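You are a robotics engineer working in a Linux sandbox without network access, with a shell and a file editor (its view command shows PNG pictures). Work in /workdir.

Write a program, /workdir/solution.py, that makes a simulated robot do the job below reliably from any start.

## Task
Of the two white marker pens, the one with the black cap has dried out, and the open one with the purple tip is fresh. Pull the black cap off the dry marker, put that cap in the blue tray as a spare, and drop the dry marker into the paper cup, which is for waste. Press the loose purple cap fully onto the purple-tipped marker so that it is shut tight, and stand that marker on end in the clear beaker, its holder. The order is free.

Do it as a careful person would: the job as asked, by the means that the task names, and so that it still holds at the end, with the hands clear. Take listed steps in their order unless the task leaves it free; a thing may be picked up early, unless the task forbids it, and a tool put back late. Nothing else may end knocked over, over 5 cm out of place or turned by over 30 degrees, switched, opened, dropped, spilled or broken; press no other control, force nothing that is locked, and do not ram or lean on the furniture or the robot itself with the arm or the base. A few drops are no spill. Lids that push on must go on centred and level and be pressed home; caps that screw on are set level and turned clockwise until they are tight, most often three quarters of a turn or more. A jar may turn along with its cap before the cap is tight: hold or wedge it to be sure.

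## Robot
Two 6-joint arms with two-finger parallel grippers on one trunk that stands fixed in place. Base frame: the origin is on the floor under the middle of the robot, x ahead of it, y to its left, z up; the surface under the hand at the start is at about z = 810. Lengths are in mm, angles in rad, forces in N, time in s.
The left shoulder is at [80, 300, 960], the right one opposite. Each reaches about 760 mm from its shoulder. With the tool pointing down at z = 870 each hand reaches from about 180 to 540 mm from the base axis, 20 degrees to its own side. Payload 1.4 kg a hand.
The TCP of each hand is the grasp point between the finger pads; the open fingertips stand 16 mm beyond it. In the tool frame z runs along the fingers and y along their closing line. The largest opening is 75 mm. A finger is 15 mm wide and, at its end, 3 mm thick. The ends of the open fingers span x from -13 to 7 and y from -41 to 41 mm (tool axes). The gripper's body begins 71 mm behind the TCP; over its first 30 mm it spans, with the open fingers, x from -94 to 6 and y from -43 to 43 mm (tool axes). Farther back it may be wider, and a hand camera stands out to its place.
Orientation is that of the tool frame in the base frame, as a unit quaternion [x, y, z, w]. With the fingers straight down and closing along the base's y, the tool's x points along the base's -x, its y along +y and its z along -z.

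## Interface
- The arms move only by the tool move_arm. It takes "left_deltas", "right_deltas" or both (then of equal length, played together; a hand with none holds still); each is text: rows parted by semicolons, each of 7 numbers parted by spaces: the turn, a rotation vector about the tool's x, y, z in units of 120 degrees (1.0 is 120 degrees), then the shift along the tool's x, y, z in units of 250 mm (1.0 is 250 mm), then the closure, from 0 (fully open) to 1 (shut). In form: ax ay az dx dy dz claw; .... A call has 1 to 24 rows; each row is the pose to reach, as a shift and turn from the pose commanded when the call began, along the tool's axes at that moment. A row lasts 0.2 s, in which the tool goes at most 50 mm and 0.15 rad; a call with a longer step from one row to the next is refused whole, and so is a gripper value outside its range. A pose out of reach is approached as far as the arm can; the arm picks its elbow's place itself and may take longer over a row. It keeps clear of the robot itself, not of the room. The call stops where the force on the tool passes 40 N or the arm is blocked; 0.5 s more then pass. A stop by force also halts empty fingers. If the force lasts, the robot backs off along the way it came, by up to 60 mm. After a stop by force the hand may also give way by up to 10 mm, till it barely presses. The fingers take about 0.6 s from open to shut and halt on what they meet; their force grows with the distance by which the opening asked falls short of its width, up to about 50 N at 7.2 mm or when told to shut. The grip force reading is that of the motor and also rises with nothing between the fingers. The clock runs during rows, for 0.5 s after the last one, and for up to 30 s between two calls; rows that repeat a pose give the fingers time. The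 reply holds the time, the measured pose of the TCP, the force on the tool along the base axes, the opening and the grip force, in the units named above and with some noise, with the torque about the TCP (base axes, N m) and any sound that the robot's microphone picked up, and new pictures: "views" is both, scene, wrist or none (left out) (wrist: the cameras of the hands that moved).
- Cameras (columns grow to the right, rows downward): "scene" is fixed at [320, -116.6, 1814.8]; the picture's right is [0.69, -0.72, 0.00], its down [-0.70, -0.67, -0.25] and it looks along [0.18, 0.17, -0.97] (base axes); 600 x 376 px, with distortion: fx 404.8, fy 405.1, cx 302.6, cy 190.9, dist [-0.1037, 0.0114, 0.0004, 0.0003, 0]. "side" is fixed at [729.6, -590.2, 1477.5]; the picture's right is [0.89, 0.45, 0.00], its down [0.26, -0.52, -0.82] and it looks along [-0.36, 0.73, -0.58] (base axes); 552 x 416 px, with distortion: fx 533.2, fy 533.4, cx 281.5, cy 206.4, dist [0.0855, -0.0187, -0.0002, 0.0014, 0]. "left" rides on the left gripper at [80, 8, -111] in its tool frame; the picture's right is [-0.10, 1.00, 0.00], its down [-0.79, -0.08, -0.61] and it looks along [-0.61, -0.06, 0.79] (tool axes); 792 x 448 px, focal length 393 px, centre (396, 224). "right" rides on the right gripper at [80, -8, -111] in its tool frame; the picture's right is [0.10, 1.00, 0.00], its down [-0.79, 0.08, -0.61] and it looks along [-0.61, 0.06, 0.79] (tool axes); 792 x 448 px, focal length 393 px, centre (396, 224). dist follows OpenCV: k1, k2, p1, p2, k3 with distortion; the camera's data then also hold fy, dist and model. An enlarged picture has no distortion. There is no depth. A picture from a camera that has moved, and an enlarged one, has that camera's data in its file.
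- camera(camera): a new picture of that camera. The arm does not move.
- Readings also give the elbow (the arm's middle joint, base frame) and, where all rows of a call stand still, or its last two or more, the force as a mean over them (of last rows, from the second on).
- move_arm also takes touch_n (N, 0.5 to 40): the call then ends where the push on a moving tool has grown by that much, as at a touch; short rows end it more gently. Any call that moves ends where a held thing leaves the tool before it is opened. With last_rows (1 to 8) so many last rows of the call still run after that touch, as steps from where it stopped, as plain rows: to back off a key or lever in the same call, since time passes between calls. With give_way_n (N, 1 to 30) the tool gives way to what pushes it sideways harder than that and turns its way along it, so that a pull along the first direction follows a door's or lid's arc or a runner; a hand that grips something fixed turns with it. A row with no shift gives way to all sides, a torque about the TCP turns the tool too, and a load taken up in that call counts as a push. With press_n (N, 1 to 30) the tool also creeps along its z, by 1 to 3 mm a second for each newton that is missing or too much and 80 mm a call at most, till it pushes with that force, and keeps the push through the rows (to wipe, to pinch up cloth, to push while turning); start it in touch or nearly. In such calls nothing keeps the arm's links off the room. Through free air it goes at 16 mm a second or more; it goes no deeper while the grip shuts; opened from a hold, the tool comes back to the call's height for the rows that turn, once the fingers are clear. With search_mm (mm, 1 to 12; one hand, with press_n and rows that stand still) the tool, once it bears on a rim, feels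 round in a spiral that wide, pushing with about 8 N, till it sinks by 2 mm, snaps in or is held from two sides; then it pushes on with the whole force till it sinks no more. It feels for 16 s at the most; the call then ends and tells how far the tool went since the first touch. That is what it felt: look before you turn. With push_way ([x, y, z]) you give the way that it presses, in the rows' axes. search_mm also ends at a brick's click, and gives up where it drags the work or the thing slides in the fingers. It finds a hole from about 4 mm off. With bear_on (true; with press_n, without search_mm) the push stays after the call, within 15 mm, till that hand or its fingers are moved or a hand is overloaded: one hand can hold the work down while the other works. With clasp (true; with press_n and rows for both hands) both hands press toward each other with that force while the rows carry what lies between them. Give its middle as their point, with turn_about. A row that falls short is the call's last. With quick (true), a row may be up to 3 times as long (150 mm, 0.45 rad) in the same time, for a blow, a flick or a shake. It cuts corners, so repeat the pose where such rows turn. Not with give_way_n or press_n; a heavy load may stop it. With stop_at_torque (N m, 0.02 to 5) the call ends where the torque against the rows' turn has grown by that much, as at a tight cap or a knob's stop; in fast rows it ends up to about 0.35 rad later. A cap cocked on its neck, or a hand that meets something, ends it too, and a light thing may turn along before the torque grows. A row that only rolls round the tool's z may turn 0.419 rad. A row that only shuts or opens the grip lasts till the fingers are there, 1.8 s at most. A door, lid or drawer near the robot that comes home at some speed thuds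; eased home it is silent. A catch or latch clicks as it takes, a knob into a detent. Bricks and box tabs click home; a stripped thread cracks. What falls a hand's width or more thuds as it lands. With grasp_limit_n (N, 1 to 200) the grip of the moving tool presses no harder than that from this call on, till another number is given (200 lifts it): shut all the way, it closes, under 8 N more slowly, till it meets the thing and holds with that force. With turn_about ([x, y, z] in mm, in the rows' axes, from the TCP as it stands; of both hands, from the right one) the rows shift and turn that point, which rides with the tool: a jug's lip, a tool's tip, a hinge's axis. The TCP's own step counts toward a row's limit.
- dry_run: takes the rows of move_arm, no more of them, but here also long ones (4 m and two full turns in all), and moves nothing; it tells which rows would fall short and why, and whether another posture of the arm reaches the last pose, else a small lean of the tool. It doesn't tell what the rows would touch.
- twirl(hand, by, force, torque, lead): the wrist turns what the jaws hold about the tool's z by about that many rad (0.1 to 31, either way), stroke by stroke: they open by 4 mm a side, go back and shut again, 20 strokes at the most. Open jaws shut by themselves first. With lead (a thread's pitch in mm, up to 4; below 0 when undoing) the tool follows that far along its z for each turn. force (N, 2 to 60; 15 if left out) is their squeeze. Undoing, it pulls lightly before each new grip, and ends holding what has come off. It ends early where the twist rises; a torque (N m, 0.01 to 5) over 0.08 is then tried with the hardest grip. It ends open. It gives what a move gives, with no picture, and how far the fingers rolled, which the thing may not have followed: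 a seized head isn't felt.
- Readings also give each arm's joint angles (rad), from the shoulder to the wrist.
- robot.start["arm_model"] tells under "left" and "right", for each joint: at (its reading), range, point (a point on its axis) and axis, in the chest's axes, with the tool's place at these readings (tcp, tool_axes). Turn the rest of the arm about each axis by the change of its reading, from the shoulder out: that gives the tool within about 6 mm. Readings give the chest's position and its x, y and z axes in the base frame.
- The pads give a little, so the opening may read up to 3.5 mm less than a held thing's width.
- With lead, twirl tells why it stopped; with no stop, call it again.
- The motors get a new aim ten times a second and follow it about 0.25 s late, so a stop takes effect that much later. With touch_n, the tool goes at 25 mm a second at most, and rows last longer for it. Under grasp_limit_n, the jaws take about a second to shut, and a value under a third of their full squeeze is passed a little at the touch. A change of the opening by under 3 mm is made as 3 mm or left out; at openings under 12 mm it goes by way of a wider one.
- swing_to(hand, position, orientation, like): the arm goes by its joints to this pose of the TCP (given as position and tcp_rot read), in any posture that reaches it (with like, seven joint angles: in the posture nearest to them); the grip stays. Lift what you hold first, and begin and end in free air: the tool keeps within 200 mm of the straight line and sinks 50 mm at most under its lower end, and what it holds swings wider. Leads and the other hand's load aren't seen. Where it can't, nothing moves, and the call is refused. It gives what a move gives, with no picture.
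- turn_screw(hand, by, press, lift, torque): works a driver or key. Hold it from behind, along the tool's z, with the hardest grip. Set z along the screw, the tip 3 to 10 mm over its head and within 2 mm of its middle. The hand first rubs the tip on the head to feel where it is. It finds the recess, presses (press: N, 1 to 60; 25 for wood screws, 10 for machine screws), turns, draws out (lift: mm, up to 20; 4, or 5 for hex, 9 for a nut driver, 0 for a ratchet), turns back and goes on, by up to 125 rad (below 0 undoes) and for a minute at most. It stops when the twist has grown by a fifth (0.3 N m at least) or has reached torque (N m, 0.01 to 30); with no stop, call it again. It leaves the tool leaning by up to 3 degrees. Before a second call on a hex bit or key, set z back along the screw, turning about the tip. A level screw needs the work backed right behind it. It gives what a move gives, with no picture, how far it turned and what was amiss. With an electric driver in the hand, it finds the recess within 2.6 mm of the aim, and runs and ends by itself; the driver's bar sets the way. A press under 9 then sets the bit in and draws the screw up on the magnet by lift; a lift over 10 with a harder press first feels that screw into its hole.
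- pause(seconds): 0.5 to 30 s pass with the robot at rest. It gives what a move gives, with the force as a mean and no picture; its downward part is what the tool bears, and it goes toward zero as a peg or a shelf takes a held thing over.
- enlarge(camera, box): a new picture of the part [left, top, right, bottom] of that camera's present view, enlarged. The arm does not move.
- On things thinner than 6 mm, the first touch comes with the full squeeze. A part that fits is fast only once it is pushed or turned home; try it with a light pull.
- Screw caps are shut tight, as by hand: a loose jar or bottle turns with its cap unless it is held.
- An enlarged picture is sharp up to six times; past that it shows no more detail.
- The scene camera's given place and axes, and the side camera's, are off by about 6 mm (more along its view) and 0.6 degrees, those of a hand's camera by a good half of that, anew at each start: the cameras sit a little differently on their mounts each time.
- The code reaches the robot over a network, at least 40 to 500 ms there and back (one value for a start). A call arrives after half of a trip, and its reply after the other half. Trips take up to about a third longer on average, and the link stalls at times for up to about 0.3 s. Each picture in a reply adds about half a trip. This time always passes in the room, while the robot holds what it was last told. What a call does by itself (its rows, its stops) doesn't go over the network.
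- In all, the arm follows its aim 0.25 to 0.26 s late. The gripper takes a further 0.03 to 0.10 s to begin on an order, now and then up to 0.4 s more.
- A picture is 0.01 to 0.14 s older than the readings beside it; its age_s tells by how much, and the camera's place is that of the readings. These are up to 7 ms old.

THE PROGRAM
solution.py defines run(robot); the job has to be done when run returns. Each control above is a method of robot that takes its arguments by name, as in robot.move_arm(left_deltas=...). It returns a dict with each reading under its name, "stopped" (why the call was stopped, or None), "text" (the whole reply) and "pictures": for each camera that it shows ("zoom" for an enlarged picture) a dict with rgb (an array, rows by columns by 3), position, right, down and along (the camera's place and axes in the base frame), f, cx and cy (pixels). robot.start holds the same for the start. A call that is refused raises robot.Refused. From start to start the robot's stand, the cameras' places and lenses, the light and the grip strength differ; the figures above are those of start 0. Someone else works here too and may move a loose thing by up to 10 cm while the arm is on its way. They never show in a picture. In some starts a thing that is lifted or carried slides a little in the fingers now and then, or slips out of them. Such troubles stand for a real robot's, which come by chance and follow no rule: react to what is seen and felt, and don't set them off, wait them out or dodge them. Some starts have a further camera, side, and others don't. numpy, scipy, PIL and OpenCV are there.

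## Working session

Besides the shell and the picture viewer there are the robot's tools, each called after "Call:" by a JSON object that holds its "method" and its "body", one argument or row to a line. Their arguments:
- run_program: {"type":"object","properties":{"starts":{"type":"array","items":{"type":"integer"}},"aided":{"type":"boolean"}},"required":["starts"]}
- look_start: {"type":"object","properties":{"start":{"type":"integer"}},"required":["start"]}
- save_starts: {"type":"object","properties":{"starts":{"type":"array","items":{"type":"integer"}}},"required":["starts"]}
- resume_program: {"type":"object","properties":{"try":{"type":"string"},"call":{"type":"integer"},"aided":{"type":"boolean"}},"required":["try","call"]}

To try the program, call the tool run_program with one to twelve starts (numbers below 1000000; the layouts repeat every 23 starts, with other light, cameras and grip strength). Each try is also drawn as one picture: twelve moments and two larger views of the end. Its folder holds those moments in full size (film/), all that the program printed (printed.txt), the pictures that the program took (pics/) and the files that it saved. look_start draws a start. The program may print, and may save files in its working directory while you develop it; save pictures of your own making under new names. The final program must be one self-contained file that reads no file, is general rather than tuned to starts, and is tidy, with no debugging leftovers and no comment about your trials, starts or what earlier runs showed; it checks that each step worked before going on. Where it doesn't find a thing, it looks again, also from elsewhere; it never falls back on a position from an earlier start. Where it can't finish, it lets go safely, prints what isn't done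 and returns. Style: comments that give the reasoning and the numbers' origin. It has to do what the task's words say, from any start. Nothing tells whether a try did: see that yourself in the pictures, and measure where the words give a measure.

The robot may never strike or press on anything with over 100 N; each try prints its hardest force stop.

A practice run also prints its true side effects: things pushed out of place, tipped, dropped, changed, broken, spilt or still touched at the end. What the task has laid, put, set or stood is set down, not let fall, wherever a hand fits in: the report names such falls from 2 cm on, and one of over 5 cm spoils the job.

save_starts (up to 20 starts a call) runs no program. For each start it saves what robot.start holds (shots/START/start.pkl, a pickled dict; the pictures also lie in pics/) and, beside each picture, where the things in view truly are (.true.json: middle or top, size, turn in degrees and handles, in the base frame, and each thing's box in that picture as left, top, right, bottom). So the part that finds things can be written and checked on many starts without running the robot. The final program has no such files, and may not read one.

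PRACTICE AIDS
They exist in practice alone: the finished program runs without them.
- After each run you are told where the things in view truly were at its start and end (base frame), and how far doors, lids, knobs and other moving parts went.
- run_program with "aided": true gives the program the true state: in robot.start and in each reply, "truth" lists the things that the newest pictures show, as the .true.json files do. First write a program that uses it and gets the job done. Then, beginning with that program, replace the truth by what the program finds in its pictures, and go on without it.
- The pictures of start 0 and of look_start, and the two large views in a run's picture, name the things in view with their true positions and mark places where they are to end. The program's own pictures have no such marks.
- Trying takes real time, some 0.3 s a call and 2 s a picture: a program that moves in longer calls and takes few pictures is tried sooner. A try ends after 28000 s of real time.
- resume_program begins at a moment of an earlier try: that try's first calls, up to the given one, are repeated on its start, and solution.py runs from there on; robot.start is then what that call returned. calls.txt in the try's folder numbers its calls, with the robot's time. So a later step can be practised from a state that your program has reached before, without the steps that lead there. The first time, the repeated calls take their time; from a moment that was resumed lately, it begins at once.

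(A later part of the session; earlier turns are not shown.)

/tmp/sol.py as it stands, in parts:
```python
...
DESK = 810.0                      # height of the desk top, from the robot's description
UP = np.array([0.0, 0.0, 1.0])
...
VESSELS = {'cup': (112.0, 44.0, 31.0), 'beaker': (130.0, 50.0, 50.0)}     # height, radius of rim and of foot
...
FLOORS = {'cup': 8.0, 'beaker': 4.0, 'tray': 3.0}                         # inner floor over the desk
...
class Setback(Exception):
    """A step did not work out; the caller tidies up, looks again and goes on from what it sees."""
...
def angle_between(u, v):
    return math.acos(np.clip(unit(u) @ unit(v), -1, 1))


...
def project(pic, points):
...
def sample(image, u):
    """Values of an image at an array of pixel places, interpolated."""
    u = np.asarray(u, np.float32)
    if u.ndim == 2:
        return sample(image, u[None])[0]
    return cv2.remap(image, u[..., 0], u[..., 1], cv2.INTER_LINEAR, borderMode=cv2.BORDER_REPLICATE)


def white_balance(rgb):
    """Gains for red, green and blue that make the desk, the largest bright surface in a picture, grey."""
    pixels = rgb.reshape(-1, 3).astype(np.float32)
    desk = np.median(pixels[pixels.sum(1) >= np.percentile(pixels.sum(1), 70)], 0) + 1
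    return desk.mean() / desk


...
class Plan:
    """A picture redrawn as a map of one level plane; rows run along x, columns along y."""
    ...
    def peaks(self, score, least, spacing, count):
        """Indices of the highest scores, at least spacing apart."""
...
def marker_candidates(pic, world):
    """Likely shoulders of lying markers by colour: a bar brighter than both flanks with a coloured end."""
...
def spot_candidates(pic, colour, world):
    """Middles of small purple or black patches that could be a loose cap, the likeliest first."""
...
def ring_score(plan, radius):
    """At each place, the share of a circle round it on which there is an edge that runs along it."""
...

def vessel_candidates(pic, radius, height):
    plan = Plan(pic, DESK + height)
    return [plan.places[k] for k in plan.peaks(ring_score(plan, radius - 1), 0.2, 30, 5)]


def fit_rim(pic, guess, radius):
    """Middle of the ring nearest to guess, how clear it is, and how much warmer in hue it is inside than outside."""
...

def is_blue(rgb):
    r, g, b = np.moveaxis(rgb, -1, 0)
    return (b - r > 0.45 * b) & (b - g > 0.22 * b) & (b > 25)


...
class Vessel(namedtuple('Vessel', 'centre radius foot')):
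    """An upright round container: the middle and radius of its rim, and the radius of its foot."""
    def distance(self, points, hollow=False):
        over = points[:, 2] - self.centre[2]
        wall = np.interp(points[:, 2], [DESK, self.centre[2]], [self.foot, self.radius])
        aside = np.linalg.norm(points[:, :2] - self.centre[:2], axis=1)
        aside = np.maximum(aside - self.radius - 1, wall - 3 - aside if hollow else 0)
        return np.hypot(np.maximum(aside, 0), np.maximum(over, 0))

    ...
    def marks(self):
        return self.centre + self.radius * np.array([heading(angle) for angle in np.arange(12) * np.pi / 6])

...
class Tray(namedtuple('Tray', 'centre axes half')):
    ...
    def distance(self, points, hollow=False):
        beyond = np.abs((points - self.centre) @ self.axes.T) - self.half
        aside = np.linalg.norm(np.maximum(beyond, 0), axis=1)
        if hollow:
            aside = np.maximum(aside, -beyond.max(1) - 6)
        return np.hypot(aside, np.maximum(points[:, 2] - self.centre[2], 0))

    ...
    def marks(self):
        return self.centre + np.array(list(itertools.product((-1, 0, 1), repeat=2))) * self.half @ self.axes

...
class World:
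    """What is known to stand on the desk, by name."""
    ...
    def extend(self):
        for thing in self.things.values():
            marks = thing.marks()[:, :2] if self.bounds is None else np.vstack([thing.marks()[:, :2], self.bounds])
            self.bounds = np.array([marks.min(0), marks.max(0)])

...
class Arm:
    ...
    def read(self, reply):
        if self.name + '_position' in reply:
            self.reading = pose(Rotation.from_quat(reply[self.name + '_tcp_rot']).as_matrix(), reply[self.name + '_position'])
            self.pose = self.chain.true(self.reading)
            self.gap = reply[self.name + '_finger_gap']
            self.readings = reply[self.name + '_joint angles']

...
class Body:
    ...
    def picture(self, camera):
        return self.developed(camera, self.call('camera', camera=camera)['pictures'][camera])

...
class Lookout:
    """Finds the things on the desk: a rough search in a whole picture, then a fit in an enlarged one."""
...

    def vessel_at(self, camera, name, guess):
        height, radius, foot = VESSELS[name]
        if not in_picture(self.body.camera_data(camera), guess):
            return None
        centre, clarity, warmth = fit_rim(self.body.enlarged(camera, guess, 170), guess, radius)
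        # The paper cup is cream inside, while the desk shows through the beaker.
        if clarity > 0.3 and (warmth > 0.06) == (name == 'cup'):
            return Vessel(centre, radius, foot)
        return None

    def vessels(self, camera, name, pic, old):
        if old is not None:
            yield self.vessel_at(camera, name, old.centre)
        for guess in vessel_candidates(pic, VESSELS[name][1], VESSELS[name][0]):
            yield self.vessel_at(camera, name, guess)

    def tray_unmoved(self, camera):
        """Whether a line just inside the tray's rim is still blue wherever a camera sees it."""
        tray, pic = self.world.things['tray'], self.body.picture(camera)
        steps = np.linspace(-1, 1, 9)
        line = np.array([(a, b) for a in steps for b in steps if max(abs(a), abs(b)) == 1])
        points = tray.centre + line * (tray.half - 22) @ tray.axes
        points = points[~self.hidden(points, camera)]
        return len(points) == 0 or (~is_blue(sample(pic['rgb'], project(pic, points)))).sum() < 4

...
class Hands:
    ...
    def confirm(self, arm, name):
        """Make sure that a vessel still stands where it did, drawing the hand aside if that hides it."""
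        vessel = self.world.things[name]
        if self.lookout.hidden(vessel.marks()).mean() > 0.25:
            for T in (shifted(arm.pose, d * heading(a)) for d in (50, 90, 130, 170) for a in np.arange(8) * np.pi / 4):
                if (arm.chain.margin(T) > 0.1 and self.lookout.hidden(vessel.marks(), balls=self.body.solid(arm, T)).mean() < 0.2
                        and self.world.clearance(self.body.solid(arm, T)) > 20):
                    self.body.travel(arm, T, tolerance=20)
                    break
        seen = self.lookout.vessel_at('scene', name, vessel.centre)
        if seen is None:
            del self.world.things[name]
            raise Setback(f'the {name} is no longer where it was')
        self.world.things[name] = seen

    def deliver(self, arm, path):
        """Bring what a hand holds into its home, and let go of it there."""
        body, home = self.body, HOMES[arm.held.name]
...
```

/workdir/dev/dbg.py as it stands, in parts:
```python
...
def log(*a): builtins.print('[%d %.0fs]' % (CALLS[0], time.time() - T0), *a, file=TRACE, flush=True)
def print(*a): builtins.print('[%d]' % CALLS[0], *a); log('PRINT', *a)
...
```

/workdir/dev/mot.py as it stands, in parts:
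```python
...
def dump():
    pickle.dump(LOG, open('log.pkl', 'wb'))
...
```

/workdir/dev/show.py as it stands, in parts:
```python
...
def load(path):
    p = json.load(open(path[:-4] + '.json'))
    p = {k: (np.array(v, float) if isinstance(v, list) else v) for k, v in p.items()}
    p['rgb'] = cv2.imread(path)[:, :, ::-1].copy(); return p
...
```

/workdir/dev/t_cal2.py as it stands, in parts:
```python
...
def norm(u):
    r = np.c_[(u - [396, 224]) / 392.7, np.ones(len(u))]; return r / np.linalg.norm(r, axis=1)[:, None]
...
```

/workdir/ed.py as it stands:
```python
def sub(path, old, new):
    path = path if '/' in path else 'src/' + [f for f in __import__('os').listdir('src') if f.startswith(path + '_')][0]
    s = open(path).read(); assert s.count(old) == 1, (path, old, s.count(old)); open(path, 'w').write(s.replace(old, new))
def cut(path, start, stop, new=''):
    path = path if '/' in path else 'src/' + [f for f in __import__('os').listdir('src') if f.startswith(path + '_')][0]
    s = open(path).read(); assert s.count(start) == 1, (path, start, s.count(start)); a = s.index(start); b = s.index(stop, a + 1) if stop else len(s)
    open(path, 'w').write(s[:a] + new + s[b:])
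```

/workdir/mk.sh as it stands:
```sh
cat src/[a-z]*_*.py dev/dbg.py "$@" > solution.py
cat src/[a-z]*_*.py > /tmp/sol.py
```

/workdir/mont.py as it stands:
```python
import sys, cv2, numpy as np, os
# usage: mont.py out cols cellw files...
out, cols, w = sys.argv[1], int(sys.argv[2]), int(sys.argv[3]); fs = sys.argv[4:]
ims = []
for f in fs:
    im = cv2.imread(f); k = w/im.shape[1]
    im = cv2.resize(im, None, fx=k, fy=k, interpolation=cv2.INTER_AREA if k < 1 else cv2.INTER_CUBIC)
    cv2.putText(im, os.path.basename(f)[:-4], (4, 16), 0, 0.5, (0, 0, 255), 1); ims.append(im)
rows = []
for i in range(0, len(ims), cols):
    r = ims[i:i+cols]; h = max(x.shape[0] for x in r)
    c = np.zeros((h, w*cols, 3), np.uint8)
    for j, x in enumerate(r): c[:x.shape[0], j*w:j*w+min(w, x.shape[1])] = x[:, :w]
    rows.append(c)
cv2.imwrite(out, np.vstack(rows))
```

View /workdir/v/m.png

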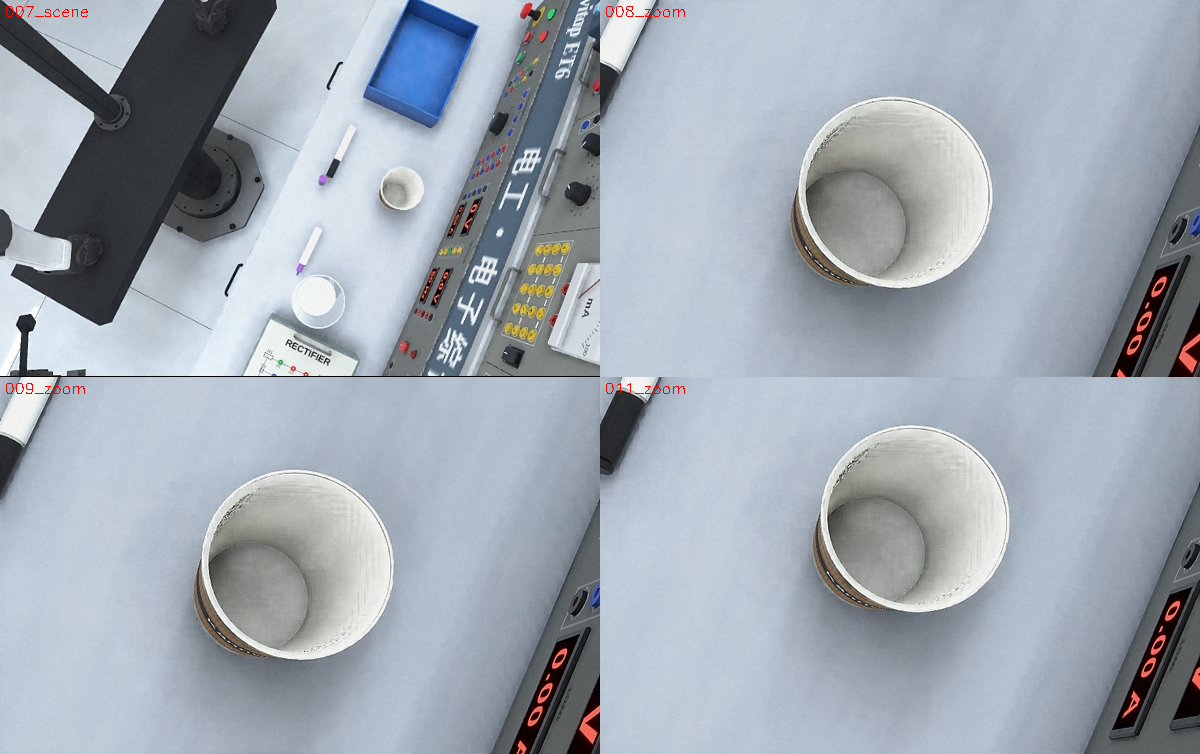

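```bash
cd /workdir && cat > dev/t_ves.py <<'EOF'
import sys, pickle, json, glob, os
sys.path.insert(0, '/tmp')
from sol import *
np.set_printoptions(precision=2, suppress=True, linewidth=200)
rows = []
for s in sorted(int(d) for d in os.listdir('shots')):
    st = pickle.load(open(f'shots/{s}/start.pkl', 'rb')); p = st['pictures']['scene']; p['rgb'] = p['rgb'] * white_balance(p['rgb'])
    th = json.load(open(f'shots/{s}/pics/000_scene.true.json'))['things']
    T = lambda n: [np.array(t['centre']) for t in th if t['name'] == n]
    true = {'cup': T('paper cup'), 'beaker': T('beaker')}
    for name, (h, r, _) in VESSELS.items():
        for rank, g in enumerate(vessel_candidates(p, r, h)):
            c, clarity, warmth = fit_rim(p, g, r)
            plan = Plan(p, c[2], 1.0, c[:2] - 85, c[:2] + 85); d = np.linalg.norm(plan.places - c, axis=-1)
            w = plan.maps['white']; ins, out = w[d < r - 8], w[(d > r + 12) & (d < r + 25)]
            label = 'other'
            for n in true:
                if true[n]:
                    e = np.linalg.norm((true[n][0] - c)[:2])
                    if e < 45: label = n + ('' if e < 22 or n != name else '~')
            rows.append((s, name, label, rank, clarity, warmth, np.median(ins) - np.median(out), np.percentile(ins, 10) - np.median(out), np.median(out) - np.log(np.percentile(p['rgb'].mean(-1), 85) + 30), c[0], c[1]))
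pickle.dump(rows, open('v/ves.pkl', 'wb'))
for name in VESSELS:
    for label in sorted({r[2] for r in rows}):
        a = np.array([r[3:9] for r in rows if r[1] == name and r[2] == label])
        if len(a):
            print(name, 'search, truly', label, len(a))
            for q in (0, 2, 50, 98, 100): print('    ', q, np.percentile(a, q, 0))
EOF
python dev/t_ves.py
```

```text
cup search, truly beaker 105
     0 [ 0.    0.33 -0.06 -0.2  -0.26 -0.32]
     2 [ 1.    0.34 -0.01 -0.13 -0.21 -0.27]
     50 [ 2.    0.43  0.02  0.11  0.03 -0.14]
     98 [ 4.    0.57  0.11  0.24  0.16 -0.06]
     100 [ 4.    0.59  0.15  0.3   0.2  -0.04]
cup search, truly cup 167
     0 [ 0.    0.39  0.09 -0.37 -0.5  -0.34]
     2 [ 0.    0.45  0.12 -0.27 -0.46 -0.3 ]
     50 [ 0.    0.67  0.14 -0.05 -0.22 -0.13]
     98 [ 4.    0.79  0.16  0.19 -0.07 -0.02]
     100 [ 4.    0.79  0.18  0.22 -0.04  0.01]
cup search, truly cup~ 79
     0 [ 0.    0.4   0.11 -0.37 -0.75 -0.21]
     2 [ 0.56  0.4   0.12 -0.32 -0.68 -0.19]
     50 [ 1.    0.48  0.14 -0.2  -0.46 -0.06]
     98 [ 4.    0.55  0.17  0.   -0.21 -0.01]
     100 [ 4.    0.72  0.18  0.08 -0.19 -0.  ]
cup search, truly other 249
     0 [ 1.    0.09 -1.   -0.92 -1.3  -1.07]
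     2 [ 1.    0.23 -0.89 -0.73 -1.08 -1.  ]
     50 [ 3.    0.38  0.    0.03 -0.12 -0.46]
     98 [ 4.    0.51  0.15  0.82  0.75 -0.01]
     100 [4.   0.53 0.97 0.92 0.87 0.06]
beaker search, truly beaker 117
     0 [ 0.    0.47 -0.01 -0.16 -0.26 -0.44]
     2 [ 0.    0.5  -0.01 -0.12 -0.2  -0.36]
     50 [ 0.    0.62  0.01 -0.01 -0.1  -0.15]
     98 [ 1.    0.72  0.05  0.2   0.01 -0.08]
     100 [ 2.    0.75  0.09  0.23  0.06 -0.04]
beaker search, truly beaker~ 5
     0 [ 0.    0.29 -0.03 -0.11 -0.17 -0.18]
     2 [ 0.    0.29 -0.02 -0.1  -0.17 -0.18]
     50 [ 1.    0.47  0.03  0.06 -0.16 -0.1 ]
     98 [ 3.92  0.49  0.04  0.12 -0.04 -0.08]
     100 [ 4.    0.49  0.04  0.12 -0.03 -0.08]
beaker search, truly cup 195
     0 [ 0.    0.33  0.09 -0.34 -0.7  -0.31]
     2 [ 0.    0.36  0.12 -0.27 -0.57 -0.26]
     50 [ 1.    0.48  0.14 -0.1  -0.28 -0.09]
     98 [ 4.    0.61  0.16  0.16 -0.09 -0.  ]
     100 [ 4.    0.67  0.17  0.18 -0.04  0.01]
beaker search, truly other 283
     0 [ 1.    0.15 -0.93 -1.2  -1.31 -1.08]
     2 [ 2.    0.19 -0.84 -0.84 -1.14 -1.01]
     50 [ 3.    0.34  0.03  0.01 -0.14 -0.55]
     98 [ 4.    0.46  0.16  0.97  0.88 -0.01]
     100 [4.   0.48 0.94 1.01 0.97 0.06]
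```

```bash
cd /workdir && python - <<'EOF'
s = open('dev/t_ves.py').read()
s = s.replace("rows.append((s, name, label, rank, clarity, warmth, np.median(ins) - np.median(out), np.percentile(ins, 10) - np.median(out), np.median(out) - np.log(np.percentile(p['rgb'].mean(-1), 85) + 30), c[0], c[1]))",
"""wm = np.log((plan.rgb[..., 0] + 10) / (plan.rgb[..., 2] + 10)); o = (d > r + 12) & (d < r + 25)
            dark = (d < r - 4) & (w < np.percentile(w[d < r - 4], 25))
            fl = []
            for rr, hh in ((28, 818), (49, 813)):
                pl = Plan(p, hh, 1.0, c[:2] - 85, c[:2] + 85); fl.append(ring_score(pl, rr)[np.linalg.norm((pl.places - c)[..., :2], axis=-1) < 3].max())
            rows.append((s, name, label, rank, clarity, warmth, np.median(wm[dark]) - np.median(wm[o]), *fl, c[0], c[1]))""")
open('dev/t_ves.py', 'w').write(s)
EOF
python dev/t_ves.py
```

```text
cup search, truly beaker 105
     0 [ 0.    0.33 -0.06 -0.06 -0.16 -0.12]
     2 [ 1.    0.34 -0.01 -0.02 -0.13 -0.12]
     50 [ 2.    0.43  0.02 -0.    0.07  0.03]
     98 [4.   0.57 0.11 0.03 0.36 0.56]
     100 [4.   0.59 0.15 0.03 0.39 0.6 ]
cup search, truly cup 167
     0 [ 0.    0.39  0.09  0.05 -0.12 -0.08]
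     2 [ 0.    0.45  0.12  0.1  -0.07 -0.  ]
     50 [0.   0.67 0.14 0.15 0.41 0.37]
     98 [4.   0.79 0.16 0.19 0.66 0.5 ]
     100 [4.   0.79 0.18 0.26 0.73 0.68]
cup search, truly cup~ 79
     0 [ 0.    0.4   0.11  0.09 -0.1  -0.14]
     2 [ 0.56  0.4   0.12  0.11 -0.1  -0.12]
     50 [ 1.    0.48  0.14  0.21 -0.03 -0.04]
     98 [4.   0.55 0.17 0.46 0.26 0.31]
     100 [4.   0.72 0.18 0.52 0.45 0.42]
cup search, truly other 249
     0 [ 1.    0.09 -1.   -1.24 -0.2  -0.27]
     2 [ 1.    0.23 -0.89 -0.77 -0.17 -0.2 ]
     50 [ 3.    0.38  0.   -0.    0.01 -0.03]
     98 [4.   0.51 0.15 0.82 0.2  0.22]
     100 [4.   0.53 0.97 0.98 0.27 0.3 ]
beaker search, truly beaker 117
     0 [ 0.    0.47 -0.01 -0.02 -0.11  0.23]
     2 [ 0.    0.5  -0.01 -0.01 -0.08  0.24]
     50 [0.   0.62 0.01 0.   0.   0.34]
     98 [1.   0.72 0.05 0.02 0.17 0.46]
     100 [2.   0.75 0.09 0.03 0.17 0.49]
beaker search, truly beaker~ 5
     0 [ 0.    0.29 -0.03 -0.03 -0.03  0.03]
     2 [ 0.    0.29 -0.02 -0.03 -0.02  0.04]
     50 [ 1.    0.47  0.03 -0.    0.02  0.27]
     98 [3.92 0.49 0.04 0.02 0.15 0.35]
     100 [4.   0.49 0.04 0.02 0.16 0.35]
beaker search, truly cup 195
     0 [ 0.    0.33  0.09  0.05 -0.16 -0.15]
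     2 [ 0.    0.36  0.12  0.1  -0.1  -0.11]
     50 [1.   0.48 0.14 0.15 0.01 0.15]
     98 [4.   0.61 0.16 0.37 0.45 0.42]
     100 [4.   0.67 0.17 0.46 0.53 0.6 ]
beaker search, truly other 283
     0 [ 1.    0.15 -0.93 -0.91 -0.21 -0.25]
     2 [ 2.    0.19 -0.84 -0.65 -0.16 -0.17]
     50 [ 3.    0.34  0.03  0.02  0.01 -0.01]
     98 [4.   0.46 0.16 0.96 0.23 0.22]
     100 [4.   0.48 0.94 1.04 0.31 0.29]
```

```bash
cd /workdir && cat > dev/t_ves2.py <<'EOF'
import sys, pickle, json, glob, os
sys.path.insert(0, '/tmp')
from sol import *
np.set_printoptions(precision=2, suppress=True, linewidth=200)
res = {n: [] for n in VESSELS}
for s in sorted(int(d) for d in os.listdir('shots')):
    st = pickle.load(open(f'shots/{s}/start.pkl', 'rb')); p = st['pictures']['scene']; p['rgb'] = p['rgb'] * white_balance(p['rgb'])
    th = json.load(open(f'shots/{s}/pics/000_scene.true.json'))['things']
    T = lambda n: [np.array(t['centre']) for t in th if t['name'] == n]
    true = {'cup': T('paper cup'), 'beaker': T('beaker')}
    for name, (h, r, foot) in VESSELS.items():
        plan = Plan(p, DESK + h)
        rim = ring_score(plan, r - 1); fl = ring_score(Plan(p, DESK + FLOORS[name]), foot - 1)
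        for wgt in (1.0,):
            sc = rim + wgt * fl
            ks = plan.peaks(sc, 0.2, 30, 5)
            es = [np.linalg.norm((plan.places[k] - true[name][0])[:2]) if true[name] else 999 for k in ks]
            other = true['cup' if name == 'beaker' else 'beaker']
            eo = [np.linalg.norm((plan.places[k] - other[0])[:2]) if other else 999 for k in ks]
            j = int(np.argmin(es))
            false = max([sc[k] for k, e, o in zip(ks, es, eo) if k != ks[j] and o > 60] or [0])
            res[name].append((s, j, es[j], sc[ks[j]], rim[ks[j]], fl[ks[j]], false))
for n, a in res.items():
    a = np.array(a); print(n)
    for q in (0, 2, 10, 50, 90, 98, 100): print('   ', q, np.percentile(a[:, 1:], q, 0))
    print(a[np.argsort(a[:, 3] - a[:, 6])[:6]])
EOF
python dev/t_ves2.py
```

```text
cup
    0 [ 0.    0.    0.51  0.42 -0.    0.51]
    2 [0.   2.   0.68 0.5  0.12 0.52]
    10 [0.   4.47 1.04 0.61 0.37 0.54]
    50 [ 0.   10.    1.2   0.7   0.51  0.62]
    90 [ 0.   15.66  1.44  0.77  0.68  0.73]
    98 [ 1.24 19.8   1.54  0.79  0.78  1.01]
    100 [ 3.   30.46  1.58  0.83  0.87  1.24]
[[117.     2.    19.8    0.51   0.48   0.03   1.24]
 [ 96.     2.    16.     0.55   0.53   0.02   1.21]
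 [ 34.     3.    12.65   0.55   0.55  -0.     1.12]
 [  4.     0.    15.23   1.07   0.62   0.45   0.82]
 [ 93.     0.     8.49   1.04   0.63   0.41   0.76]
 [101.     0.    14.56   0.95   0.61   0.34   0.67]]
beaker
    0 [0.   2.   0.73 0.41 0.23 0.45]
    2 [0.   2.   0.75 0.44 0.24 0.45]
    10 [0.   4.   0.84 0.49 0.27 0.48]
    50 [0.   8.94 0.95 0.61 0.34 0.57]
    90 [ 1.   16.12  1.06  0.69  0.43  0.69]
    98 [ 2.   23.91  1.1   0.72  0.49  0.76]
    100 [ 2.   27.78  1.25  0.75  0.56  0.87]
[[118.     1.     8.94   0.84   0.61   0.23   0.87]
 [117.     1.    27.78   0.82   0.48   0.34   0.8 ]
 [ 85.     0.    16.49   0.77   0.43   0.33   0.69]
 [ 66.     2.     7.21   0.74   0.5    0.24   0.66]
 [ 56.     1.    16.12   0.76   0.44   0.32   0.67]
 [ 90.     0.     2.     0.89   0.6    0.29   0.77]]
```

```bash
cd /workdir && cat > dev/t_ves3.py <<'EOF'
import sys, pickle, json, glob, os
sys.path.insert(0, '/tmp')
from sol import *
ims = []
for s in (118, 117, 85, 66, 56, 34):
    st = pickle.load(open(f'shots/{s}/start.pkl', 'rb')); p = st['pictures']['scene']; p['rgb'] = p['rgb'] * white_balance(p['rgb'])
    im = np.ascontiguousarray(np.clip(p['rgb'], 0, 255).astype(np.uint8))
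    for name, (h, r, foot) in VESSELS.items():
        plan = Plan(p, DESK + h)
        rim = ring_score(plan, r - 1); fl = ring_score(Plan(p, DESK + FLOORS[name]), foot - 1)
        sc = rim + fl
        for k in plan.peaks(sc, 0.2, 30, 3 if name == 'beaker' else 1):
            c = (255, 0, 0) if name == 'cup' else (0, 160, 0)
            for u in project(p, Vessel(plan.places[k], r, foot).marks()): cv2.circle(im, tuple(u.astype(int).tolist()), 1, c, -1)
            cv2.putText(im, '%.2f+%.2f' % (rim[k], fl[k]), tuple((project(p, plan.places[k]) + [25, 0 if name == 'cup' else 14]).astype(int).tolist()), 0, .45, c, 1)
    ims.append(im)
cv2.imwrite('v/m.png', np.vstack([np.hstack(ims[k:k + 2]) for k in (0, 2, 4)])[:, :, ::-1])
EOF
python dev/t_ves3.py
```

```text
(no output)
```

View /workdir/v/m.png

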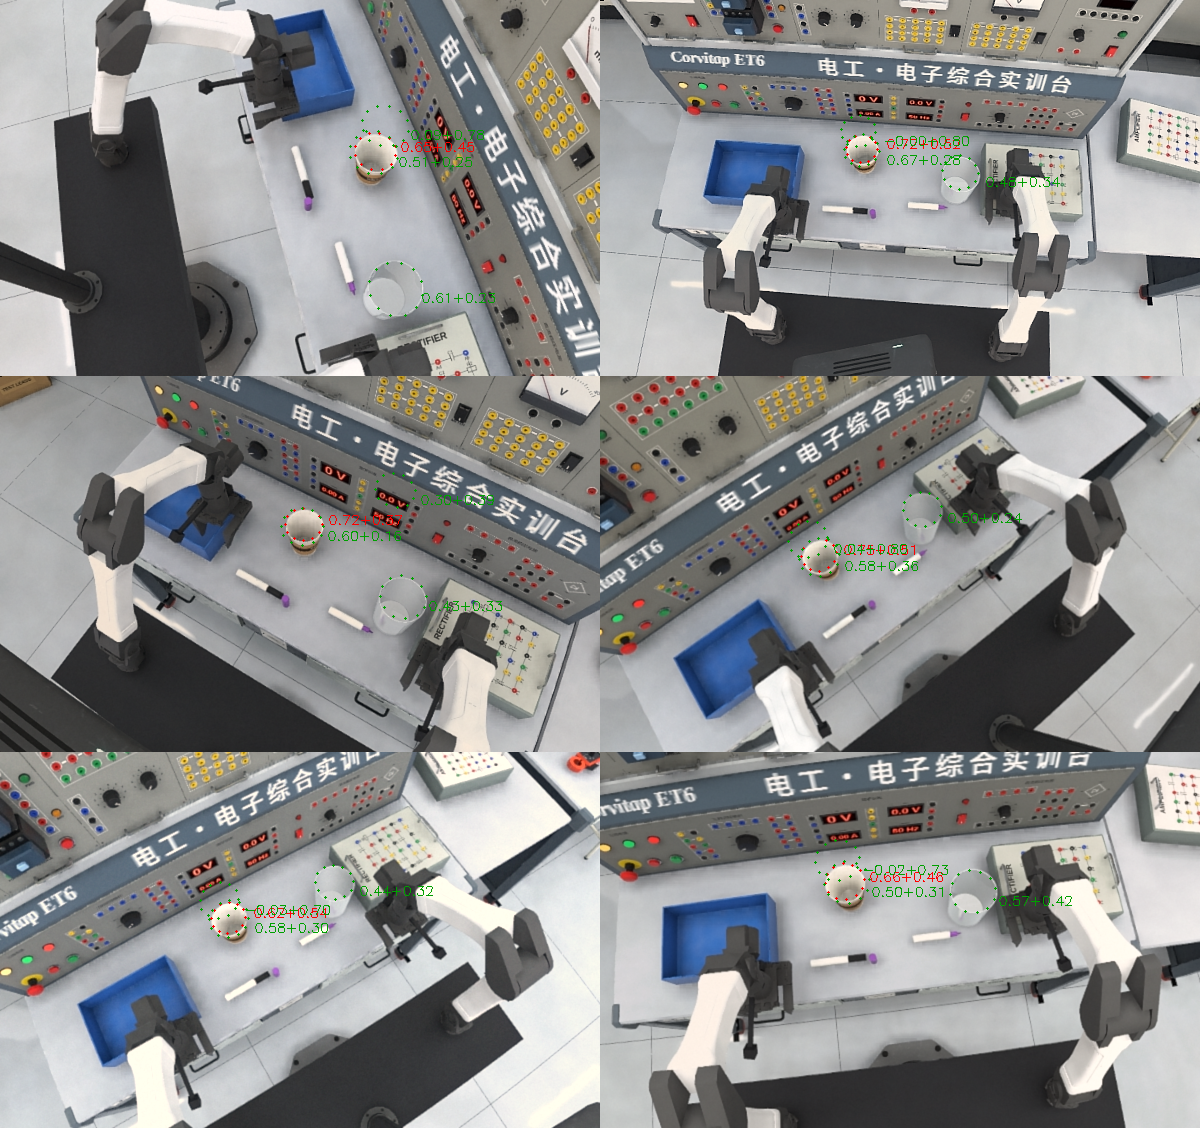

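```bash
cd /workdir && python - <<'EOF'
import re, glob, numpy as np
for R in ('44.0', '50.0'):
    firsts, lows = [], []
    for f in sorted(glob.glob('runs/0[23]*/trace.txt')):
        v = []
        for l in open(f):
            m = re.match(r'\[(\d+) .*rim %s \[\s*(\S+)\s+(\S+).*clarity (\S+) warmth (\S+)' % R, l)
            if m and int(m[1]) > 50 and float(m[4]) > 0.3 and (float(m[5]) > 0.07) == (R == '44.0'): v.append(float(m[4]))
        if v: firsts.append(v[0]); lows += v
    print(R, 'first', np.percentile(firsts, [0, 5, 25, 50, 100]), 'all', np.percentile(lows, [0, 1, 5, 25, 50, 100]), len(firsts))
EOF
ls runs/037_start121/pics | wc -l; ls runs/037_start121/pics | grep scene | head -40 | tr '\n' ' '
```

```text
44.0 first [0.48  0.648 0.71  0.73  0.78 ] all [0.42   0.5063 0.62   0.71   0.72   0.79  ] 45
50.0 first [0.49  0.544 0.61  0.65  0.74 ] all [0.33 0.44 0.54 0.59 0.63 0.75] 45
228
000_scene.json 000_scene.png 007_scene.json 007_scene.png 015_scene.json 015_scene.png 068_scene.json 068_scene.png 073_scene.json 073_scene.png 078_scene.json 078_scene.png 089_scene.json 089_scene.png 097_scene.json 097_scene.png 111_scene.json 111_scene.png 164_scene.json 164_scene.png 190_scene.json 190_scene.png 199_scene.json 199_scene.png 214_scene.json 214_scene.png 235_scene.json 235_scene.png 240_scene.json 240_scene.png 251_scene.json 251_scene.png 254_scene.json 254_scene.png 256_scene.json 256_scene.png 275_scene.json 275_scene.png 285_scene.json 285_scene.png 
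```

```bash
cd /workdir && python - <<'EOF'
from ed import *
cut('c', "def vessel_candidates(pic, radius, height):", "def is_blue(rgb):", '''def vessel_candidates(pic, name, old):
    """Likely middles of a vessel's rim, the likeliest first: a ring shows round them at both its rim's and its floor's height."""
    height, radius, foot = VESSELS[name]
    plan = Plan(pic, DESK + height)
    score = np.maximum(ring_score(plan, radius - 1), 0) * (ring_score(Plan(pic, DESK + FLOORS[name]), foot - 1) + 0.25)
    if old is not None:                           # it has most likely stayed, and has been moved by 100 mm at most
        score *= np.interp(np.linalg.norm(plan.places - old.centre, axis=-1), [6, 8, 120, 130], [2, 1, 1, 0])
    return [plan.places[k] for k in plan.peaks(score, 0.08, 30, 5)]


def fit_rim(pic, guess, radius):
    """Middle of the ring nearest to guess, how clear it is, and how much warmer in hue it is inside than outside.

    The hue is taken from the darkest quarter of the inside, since glare has the colour of the lamps.
    """
    plan = Plan(pic, guess[2], 1.0, guess[:2] - 85, guess[:2] + 85)
    score = np.where(np.linalg.norm(plan.places - guess, axis=-1) < 14, ring_score(plan, radius - 1), -1)
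    k = np.unravel_index(score.argmax(), score.shape)
    r, white = np.linalg.norm(plan.places - plan.places[k], axis=-1), plan.maps['white']
    shaded = (r < radius - 4) & (white <= np.percentile(white[r < radius - 4], 25))
    warmth = np.log((plan.rgb[..., 0] + 10) / (plan.rgb[..., 2] + 10))
    return plan.places[k], score[k], np.median(warmth[shaded]) - np.median(warmth[(r > radius + 12) & (r < radius + 25)])


''')
cut('i', "    def vessel_at(self, camera, name, guess):", "    def tray_unmoved(self, camera):", '''    def vessels(self, camera, name, pic, old):
        _, radius, foot = VESSELS[name]
        cup = self.world.things.get('cup') if name != 'cup' else None
        for guess in vessel_candidates(pic, name, old):
            if cup is not None and cup.distance(guess[None])[0] < radius - 12:
                continue
            centre, clarity, warmth = fit_rim(self.body.enlarged(camera, guess, 170), guess, radius)
            # The paper cup is cream inside, while the desk shows through the beaker.
            plausible = cup is not None or (warmth > 0.06) == (name == 'cup')
            # A whole rim has a clarity of 0.5 to 0.8; at its known place a part of it will do.
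            if clarity > 0.42 and plausible or clarity > 0.3 and old is not None and np.linalg.norm(centre - old.centre) < 8:
                yield Vessel(centre, radius, foot)

''')
sub('j', """        seen = self.lookout.vessel_at('scene', name, vessel.centre)
        if seen is None:
""", """        seen = next(self.lookout.vessels('scene', name, self.body.picture('scene'), vessel), None)
        if seen is None or np.linalg.norm(seen.centre - vessel.centre) > 14:
""")
EOF
grep -n vessel_at src/*.py; sh mk.sh; cat > dev/t_ves4.py <<'EOF'
import sys, pickle, json, glob, os
sys.path.insert(0, '/tmp')
from sol import *
import sol
np.set_printoptions(precision=2, suppress=True, linewidth=200)
class B:
    def enlarged(self, *a): return self.pic
bad = 0
for s in sorted(int(d) for d in os.listdir('shots')):
    st = pickle.load(open(f'shots/{s}/start.pkl', 'rb')); p = st['pictures']['scene']; p['rgb'] = p['rgb'] * white_balance(p['rgb'])
    th = json.load(open(f'shots/{s}/pics/000_scene.true.json'))['things']
    T = lambda n: [np.array(t['centre']) for t in th if t['name'] == n]
    true = {'cup': T('paper cup'), 'beaker': T('beaker')}
    b = B(); b.pic = p; b.world = World(); L = Lookout(b); errs = []
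    for name in VESSELS:
        v = next(L.vessels('scene', name, p, None), None)
        if v: b.world.things[name] = v
        errs.append((v.centre - true[name][0])[:2] if v else np.array([999, 999]))
    if max(map(np.linalg.norm, errs)) > 22 or np.linalg.norm(errs[0] - errs[1]) > 12: print(s, errs)
EOF
python dev/t_ves4.py
```

```text
35 [array([-14., -16.]), array([-16., -27.])]
79 [array([999, 999]), array([ 9., 23.])]
117 [array([12., 26.]), array([ 9., 22.])]
```

```bash
cd /workdir && python - <<'EOF'
from ed import *
sub('j', """        if seen is None or np.linalg.norm(seen.centre - vessel.centre) > 14:
            del self.world.things[name]
            raise Setback(f'the {name} is no longer where it was')
        self.world.things[name] = seen
""", """        del self.world.things[name]
        if seen:
            self.world.things[name] = seen
        if not seen or np.linalg.norm(seen.centre - vessel.centre) > 14:
            raise Setback(f'the {name} is no longer where it was')
""")
EOF
sh mk.sh; python - <<'EOF'
import sys, pickle
sys.path.insert(0, '/tmp')
from sol import *
st = pickle.load(open('/workdir/shots/79/start.pkl', 'rb')); p = st['pictures']['scene']; print(white_balance(p['rgb'])); p['rgb'] = p['rgb'] * white_balance(p['rgb'])
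for g in vessel_candidates(p, 'cup', None): print(g, fit_rim(p, g, 44))
EOF
python mont.py v/m.png 1 900 shots/79/pics/000_scene.png
```

```text
[1. 1. 1.]
[582.  88. 922.] (array([580.,  86., 922.]), np.float32(0.39806545), np.float32(0.15033786))
[488. 438. 922.] (array([489., 438., 922.]), np.float32(0.39527345), np.float32(0.98239535))
[452. 478. 922.] (array([452., 478., 922.]), np.float32(0.22486332), np.float32(-1.1704458))
[348. 454. 922.] (array([361., 459., 922.]), np.float32(0.22074696), np.float32(-0.008962639))
[782. -86. 922.] (array([782., -86., 922.]), np.float32(0.24820086), np.float32(0.76414084))
```

View /workdir/v/m.png

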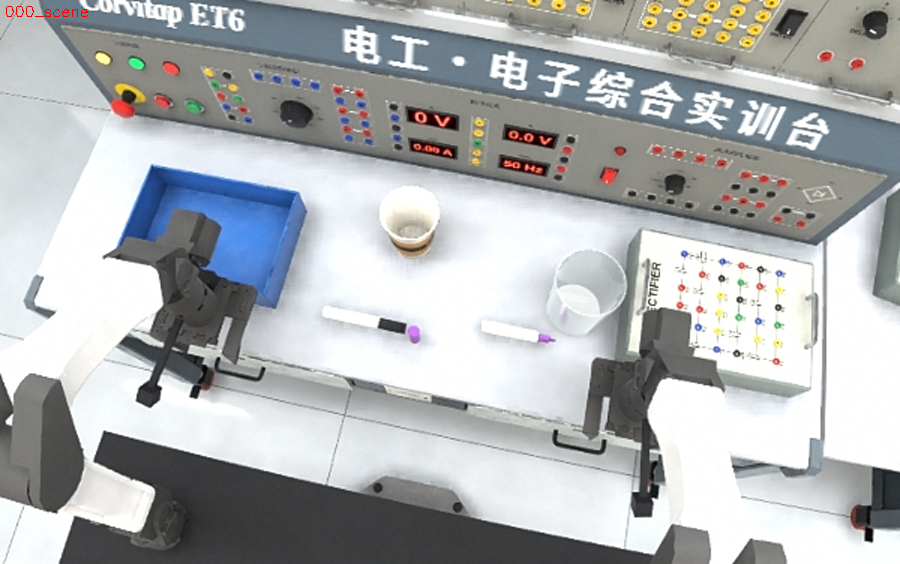

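```bash
cd /workdir && cat > dev/t_ves5.py <<'EOF'
import sys, pickle, json, glob, os
sys.path.insert(0, '/tmp')
from sol import *
np.set_printoptions(precision=2, suppress=True, linewidth=200)
res = {n: [] for n in VESSELS}; br = []
for s in sorted(int(d) for d in os.listdir('shots')):
    st = pickle.load(open(f'shots/{s}/start.pkl', 'rb')); p = st['pictures']['scene']; p['rgb'] = p['rgb'] * white_balance(p['rgb'])
    th = json.load(open(f'shots/{s}/pics/000_scene.true.json'))['things']
    T = lambda n: [np.array(t['centre']) for t in th if t['name'] == n]
    true = {'cup': T('paper cup')[0], 'beaker': T('beaker')[0]}
    m = sorted(T('marker'), key=lambda c: c[1])[0]
    br.append((s, sample(p['rgb'], project(p, np.array([m + [0, 90, -9]]))).mean(), np.degrees(angle_between(p['position'] - m, UP))))
    for name, (h, r, foot) in VESSELS.items():
        plan = Plan(p, DESK + h)
        sc = np.maximum(ring_score(plan, r - 1), 0) * (ring_score(Plan(p, DESK + FLOORS[name]), foot - 1) + .25) * plan.seen
        d = {n: np.linalg.norm((plan.places - true[n])[..., :2], axis=-1) for n in true}
        false = (d[name] > 40) & ((d['cup'] > 90) | (name == 'cup'))
        res[name].append((s, sc[d[name] < 35].max(), sc[false].max(), sc[false & (d[name] < 125)].max()))
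for n, a in res.items():
    a = np.array(a); print(n)
    for q in (0, 2, 10, 50, 90, 98, 100): print('   ', q, np.percentile(a[:, 1:], q, 0))
br = np.array(br); print(br[np.argsort(-br[:, 1])[:8]].T); print(br[np.argsort(br[:, 1])[:8]].T); print(br[np.argsort(-br[:, 2])[:8]].T)
EOF
python dev/t_ves5.py
```

```text
cup
    0 [0.31 0.13 0.05]
    2 [0.39 0.13 0.05]
    10 [0.42 0.15 0.05]
    50 [0.53 0.19 0.08]
    90 [0.71 0.24 0.12]
    98 [0.79 0.27 0.17]
    100 [0.81 0.3  0.18]
beaker
    0 [0.24 0.1  0.06]
    2 [0.25 0.11 0.07]
    10 [0.29 0.12 0.07]
    50 [0.36 0.15 0.09]
    90 [0.43 0.19 0.12]
    98 [0.46 0.21 0.13]
    100 [0.56 0.25 0.13]
[[ 35.    44.    71.    80.    50.    20.   109.    47.  ]
 [251.04 249.36 245.77 243.49 242.66 240.08 240.03 237.13]
 [ 12.27  12.46  14.17  12.12   3.03  12.56  21.16   6.33]]
[[ 58.    36.    64.    51.    85.    33.   117.   100.  ]
 [165.55 170.09 174.85 178.33 178.44 179.58 180.36 182.01]
 [ 23.04  11.49   7.99  14.89  17.81  22.63  18.08  22.12]]
[[ 76.     4.    10.     7.    99.    39.    93.    58.  ]
 [182.61 201.12 226.28 214.75 237.05 225.51 211.23 165.55]
 [ 24.78  24.65  24.61  24.4   24.11  24.02  23.17  23.04]]
```

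```bash
cd /workdir && python - <<'EOF'
from ed import *
sub('c', "    return [plan.places[k] for k in plan.peaks(score, 0.08, 30, 5)]\n",
 "    return [plan.places[k] for k in plan.peaks(score, 0.18, 30, 5)]       # a vessel in full view scores 0.24 or more\n")
sub('i', """            if cup is not None and cup.distance(guess[None])[0] < radius - 12:
                continue
            centre, clarity, warmth = fit_rim(self.body.enlarged(camera, guess, 170), guess, radius)
            # The paper cup is cream inside, while the desk shows through the beaker.
            plausible = cup is not None or (warmth > 0.06) == (name == 'cup')
            # A whole rim has a clarity of 0.5 to 0.8; at its known place a part of it will do.
            if clarity > 0.42 and plausible or clarity > 0.3 and old is not None and np.linalg.norm(centre - old.centre) < 8:
                yield Vessel(centre, radius, foot)
""", """            if cup and cup.distance(guess[None])[0] < radius - 12:
                continue
            centre, clarity, warmth = fit_rim(self.body.enlarged(camera, guess, 170), guess, radius)
            stayed = old and np.linalg.norm(centre - old.centre) < 8
            # Where it could be either vessel: the paper cup is cream inside, while the desk shows through the beaker.
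            if clarity > 0.3 and (stayed or cup or (warmth > 0.06) == (name == 'cup')):
                yield Vessel(centre, radius, foot)
""")
EOF
sh mk.sh; python dev/t_ves4.py
```

```text
35 [array([-14., -16.]), array([-16., -27.])]
79 [array([10., 26.]), array([ 9., 23.])]
117 [array([12., 26.]), array([ 9., 22.])]
```

```bash
cd /workdir && cat > dev/t_all.py <<'EOF'
import sys, pickle, json, glob, os
sys.path.insert(0, '/tmp')
from sol import *
np.set_printoptions(precision=2, suppress=True, linewidth=200)
class B:
    def enlarged(self, *a): return self.pic
lo, hi = map(int, sys.argv[1:3]); n = 0
for s in sorted(int(d) for d in os.listdir('shots')):
    if not lo <= s < hi: continue
    n += 1
    st = pickle.load(open(f'shots/{s}/start.pkl', 'rb')); p = st['pictures']['scene']; p['rgb'] = p['rgb'] * white_balance(p['rgb'])
    th = json.load(open(f'shots/{s}/pics/000_scene.true.json'))['things']
    T = lambda n: [np.array(t['centre']) for t in th if t['name'] == n]
    if not (T('paper cup') and T('beaker') and len(T('marker')) == 2): print(s, 'not all in view', [t['name'] for t in th][:8]); continue
    true = {'cup': T('paper cup'), 'beaker': T('beaker')}
    b = B(); b.pic = p; w = b.world = World(); L = Lookout(b); errs = []; out = []
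    for name in VESSELS:
        v = next(L.vessels('scene', name, p, None), None)
        if v: w.things[name] = v
        errs.append((v.centre - true[name][0])[:2] if v else np.array([999, 999]))
    if max(map(np.linalg.norm, errs)) > 35 or np.linalg.norm(errs[0] - errs[1]) > 14: out.append(str(errs))
    w.extend(); e = np.r_[np.mean(errs, 0), 0]
    mk = sorted(T('marker'), key=lambda c: c[1]); c = marker_candidates(p, w)
    def rank(pts, true):
        d = [np.linalg.norm((q - true - e)[:2]) for q in pts]
        k = int(np.argmin(d)) if d else -1
        return k, d[k] if d else 999
    for col, m in zip(('purple', 'black'), mk):
        k, d = rank([r.point for r in c[col]], m + [0, -31.5, 0]); a = np.degrees(angle_between(c[col][k].axis, [0, -1, 0])) if k >= 0 else 99
        if k or d > 10 or a > 8: out.append('%s rank %d d %.0f a %.0f' % (col, k, d, a))
    k, d = rank(spot_candidates(p, 'purple', w), mk[1] + [-10, -91, 0])
    if k > 1 or d > 10: out.append('cap rank %d d %.0f' % (k, d))
    if out: print(s, out)
print(n, 'checked')
EOF
(python dev/t_all.py 0 60 > /tmp/a.txt &  python dev/t_all.py 60 120 > /tmp/b.txt; wait; cat /tmp/a.txt /tmp/b.txt)
```

```text
60 checked
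79 ['black rank 1 d 5 a 0']
60 checked
```

Call:
{"method": "save_starts", "body": {
  "starts": [1000,1001,1002,1003,1004,1005,1006,1007,1008,1009,1010,1011,1012,1013,1014,1015,1016,1017,1018,1019]
}}

```text
shots/1000: start.pkl, pics/000_scene.true.json, pics/000_right.true.json, pics/000_left.true.json, pics/000_side.true.json
shots/1001: start.pkl, pics/000_scene.true.json, pics/000_right.true.json, pics/000_left.true.json, pics/000_side.true.json
shots/1002: start.pkl, pics/000_scene.true.json, pics/000_right.true.json, pics/000_left.true.json, pics/000_side.true.json
shots/1003: start.pkl, pics/000_scene.true.json, pics/000_right.true.json, pics/000_left.true.json, pics/000_side.true.json
shots/1004: start.pkl, pics/000_scene.true.json, pics/000_right.true.json, pics/000_left.true.json, pics/000_side.true.json
shots/1005: start.pkl, pics/000_scene.true.json, pics/000_right.true.json, pics/000_left.true.json, pics/000_side.true.json
shots/1006: start.pkl, pics/000_scene.true.json, pics/000_right.true.json, pics/000_left.true.json, pics/000_side.true.json
shots/1007: start.pkl, pics/000_scene.true.json, pics/000_right.true.json, pics/000_left.true.json, pics/000_side.true.json
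shots/1008: start.pkl, pics/000_scene.true.json, pics/000_right.true.json, pics/000_left.true.json, pics/000_side.true.json
shots/1009: start.pkl, pics/000_scene.true.json, pics/000_right.true.json, pics/000_left.true.json, pics/000_side.true.json
shots/1010: start.pkl, pics/000_scene.true.json, pics/000_right.true.json, pics/000_left.true.json, pics/000_side.true.json
shots/1011: start.pkl, pics/000_scene.true.json, pics/000_right.true.json, pics/000_left.true.json, pics/000_side.true.json
shots/1012: start.pkl, pics/000_scene.true.json, pics/000_right.true.json, pics/000_left.true.json, pics/000_side.true.json
shots/1013: start.pkl, pics/000_scene.true.json, pics/000_right.true.json, pics/000_left.true.json, pics/000_side.true.json
shots/1014: start.pkl, pics/000_scene.true.json, pics/000_right.true.json, pics/000_left.true.json, pics/000_side.true.json
shots/1015: start.pkl, pics/000_scene.true.json, pics/000_right.true.json, pics/000_left.true.json, pics/000_side.true.json
shots/1016: start.pkl, pics/000_scene.true.json, pics/000_right.true.json, pics/000_left.true.json, pics/000_side.true.json
shots/1017: start.pkl, pics/000_scene.true.json, pics/000_right.true.json, pics/000_left.true.json, pics/000_side.true.json
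shots/1018: start.pkl, pics/000_scene.true.json, pics/000_right.true.json, pics/000_left.true.json, pics/000_side.true.json
shots/1019: start.pkl, pics/000_scene.true.json, pics/000_right.true.json, pics/000_left.true.json, pics/000_side.true.json
```

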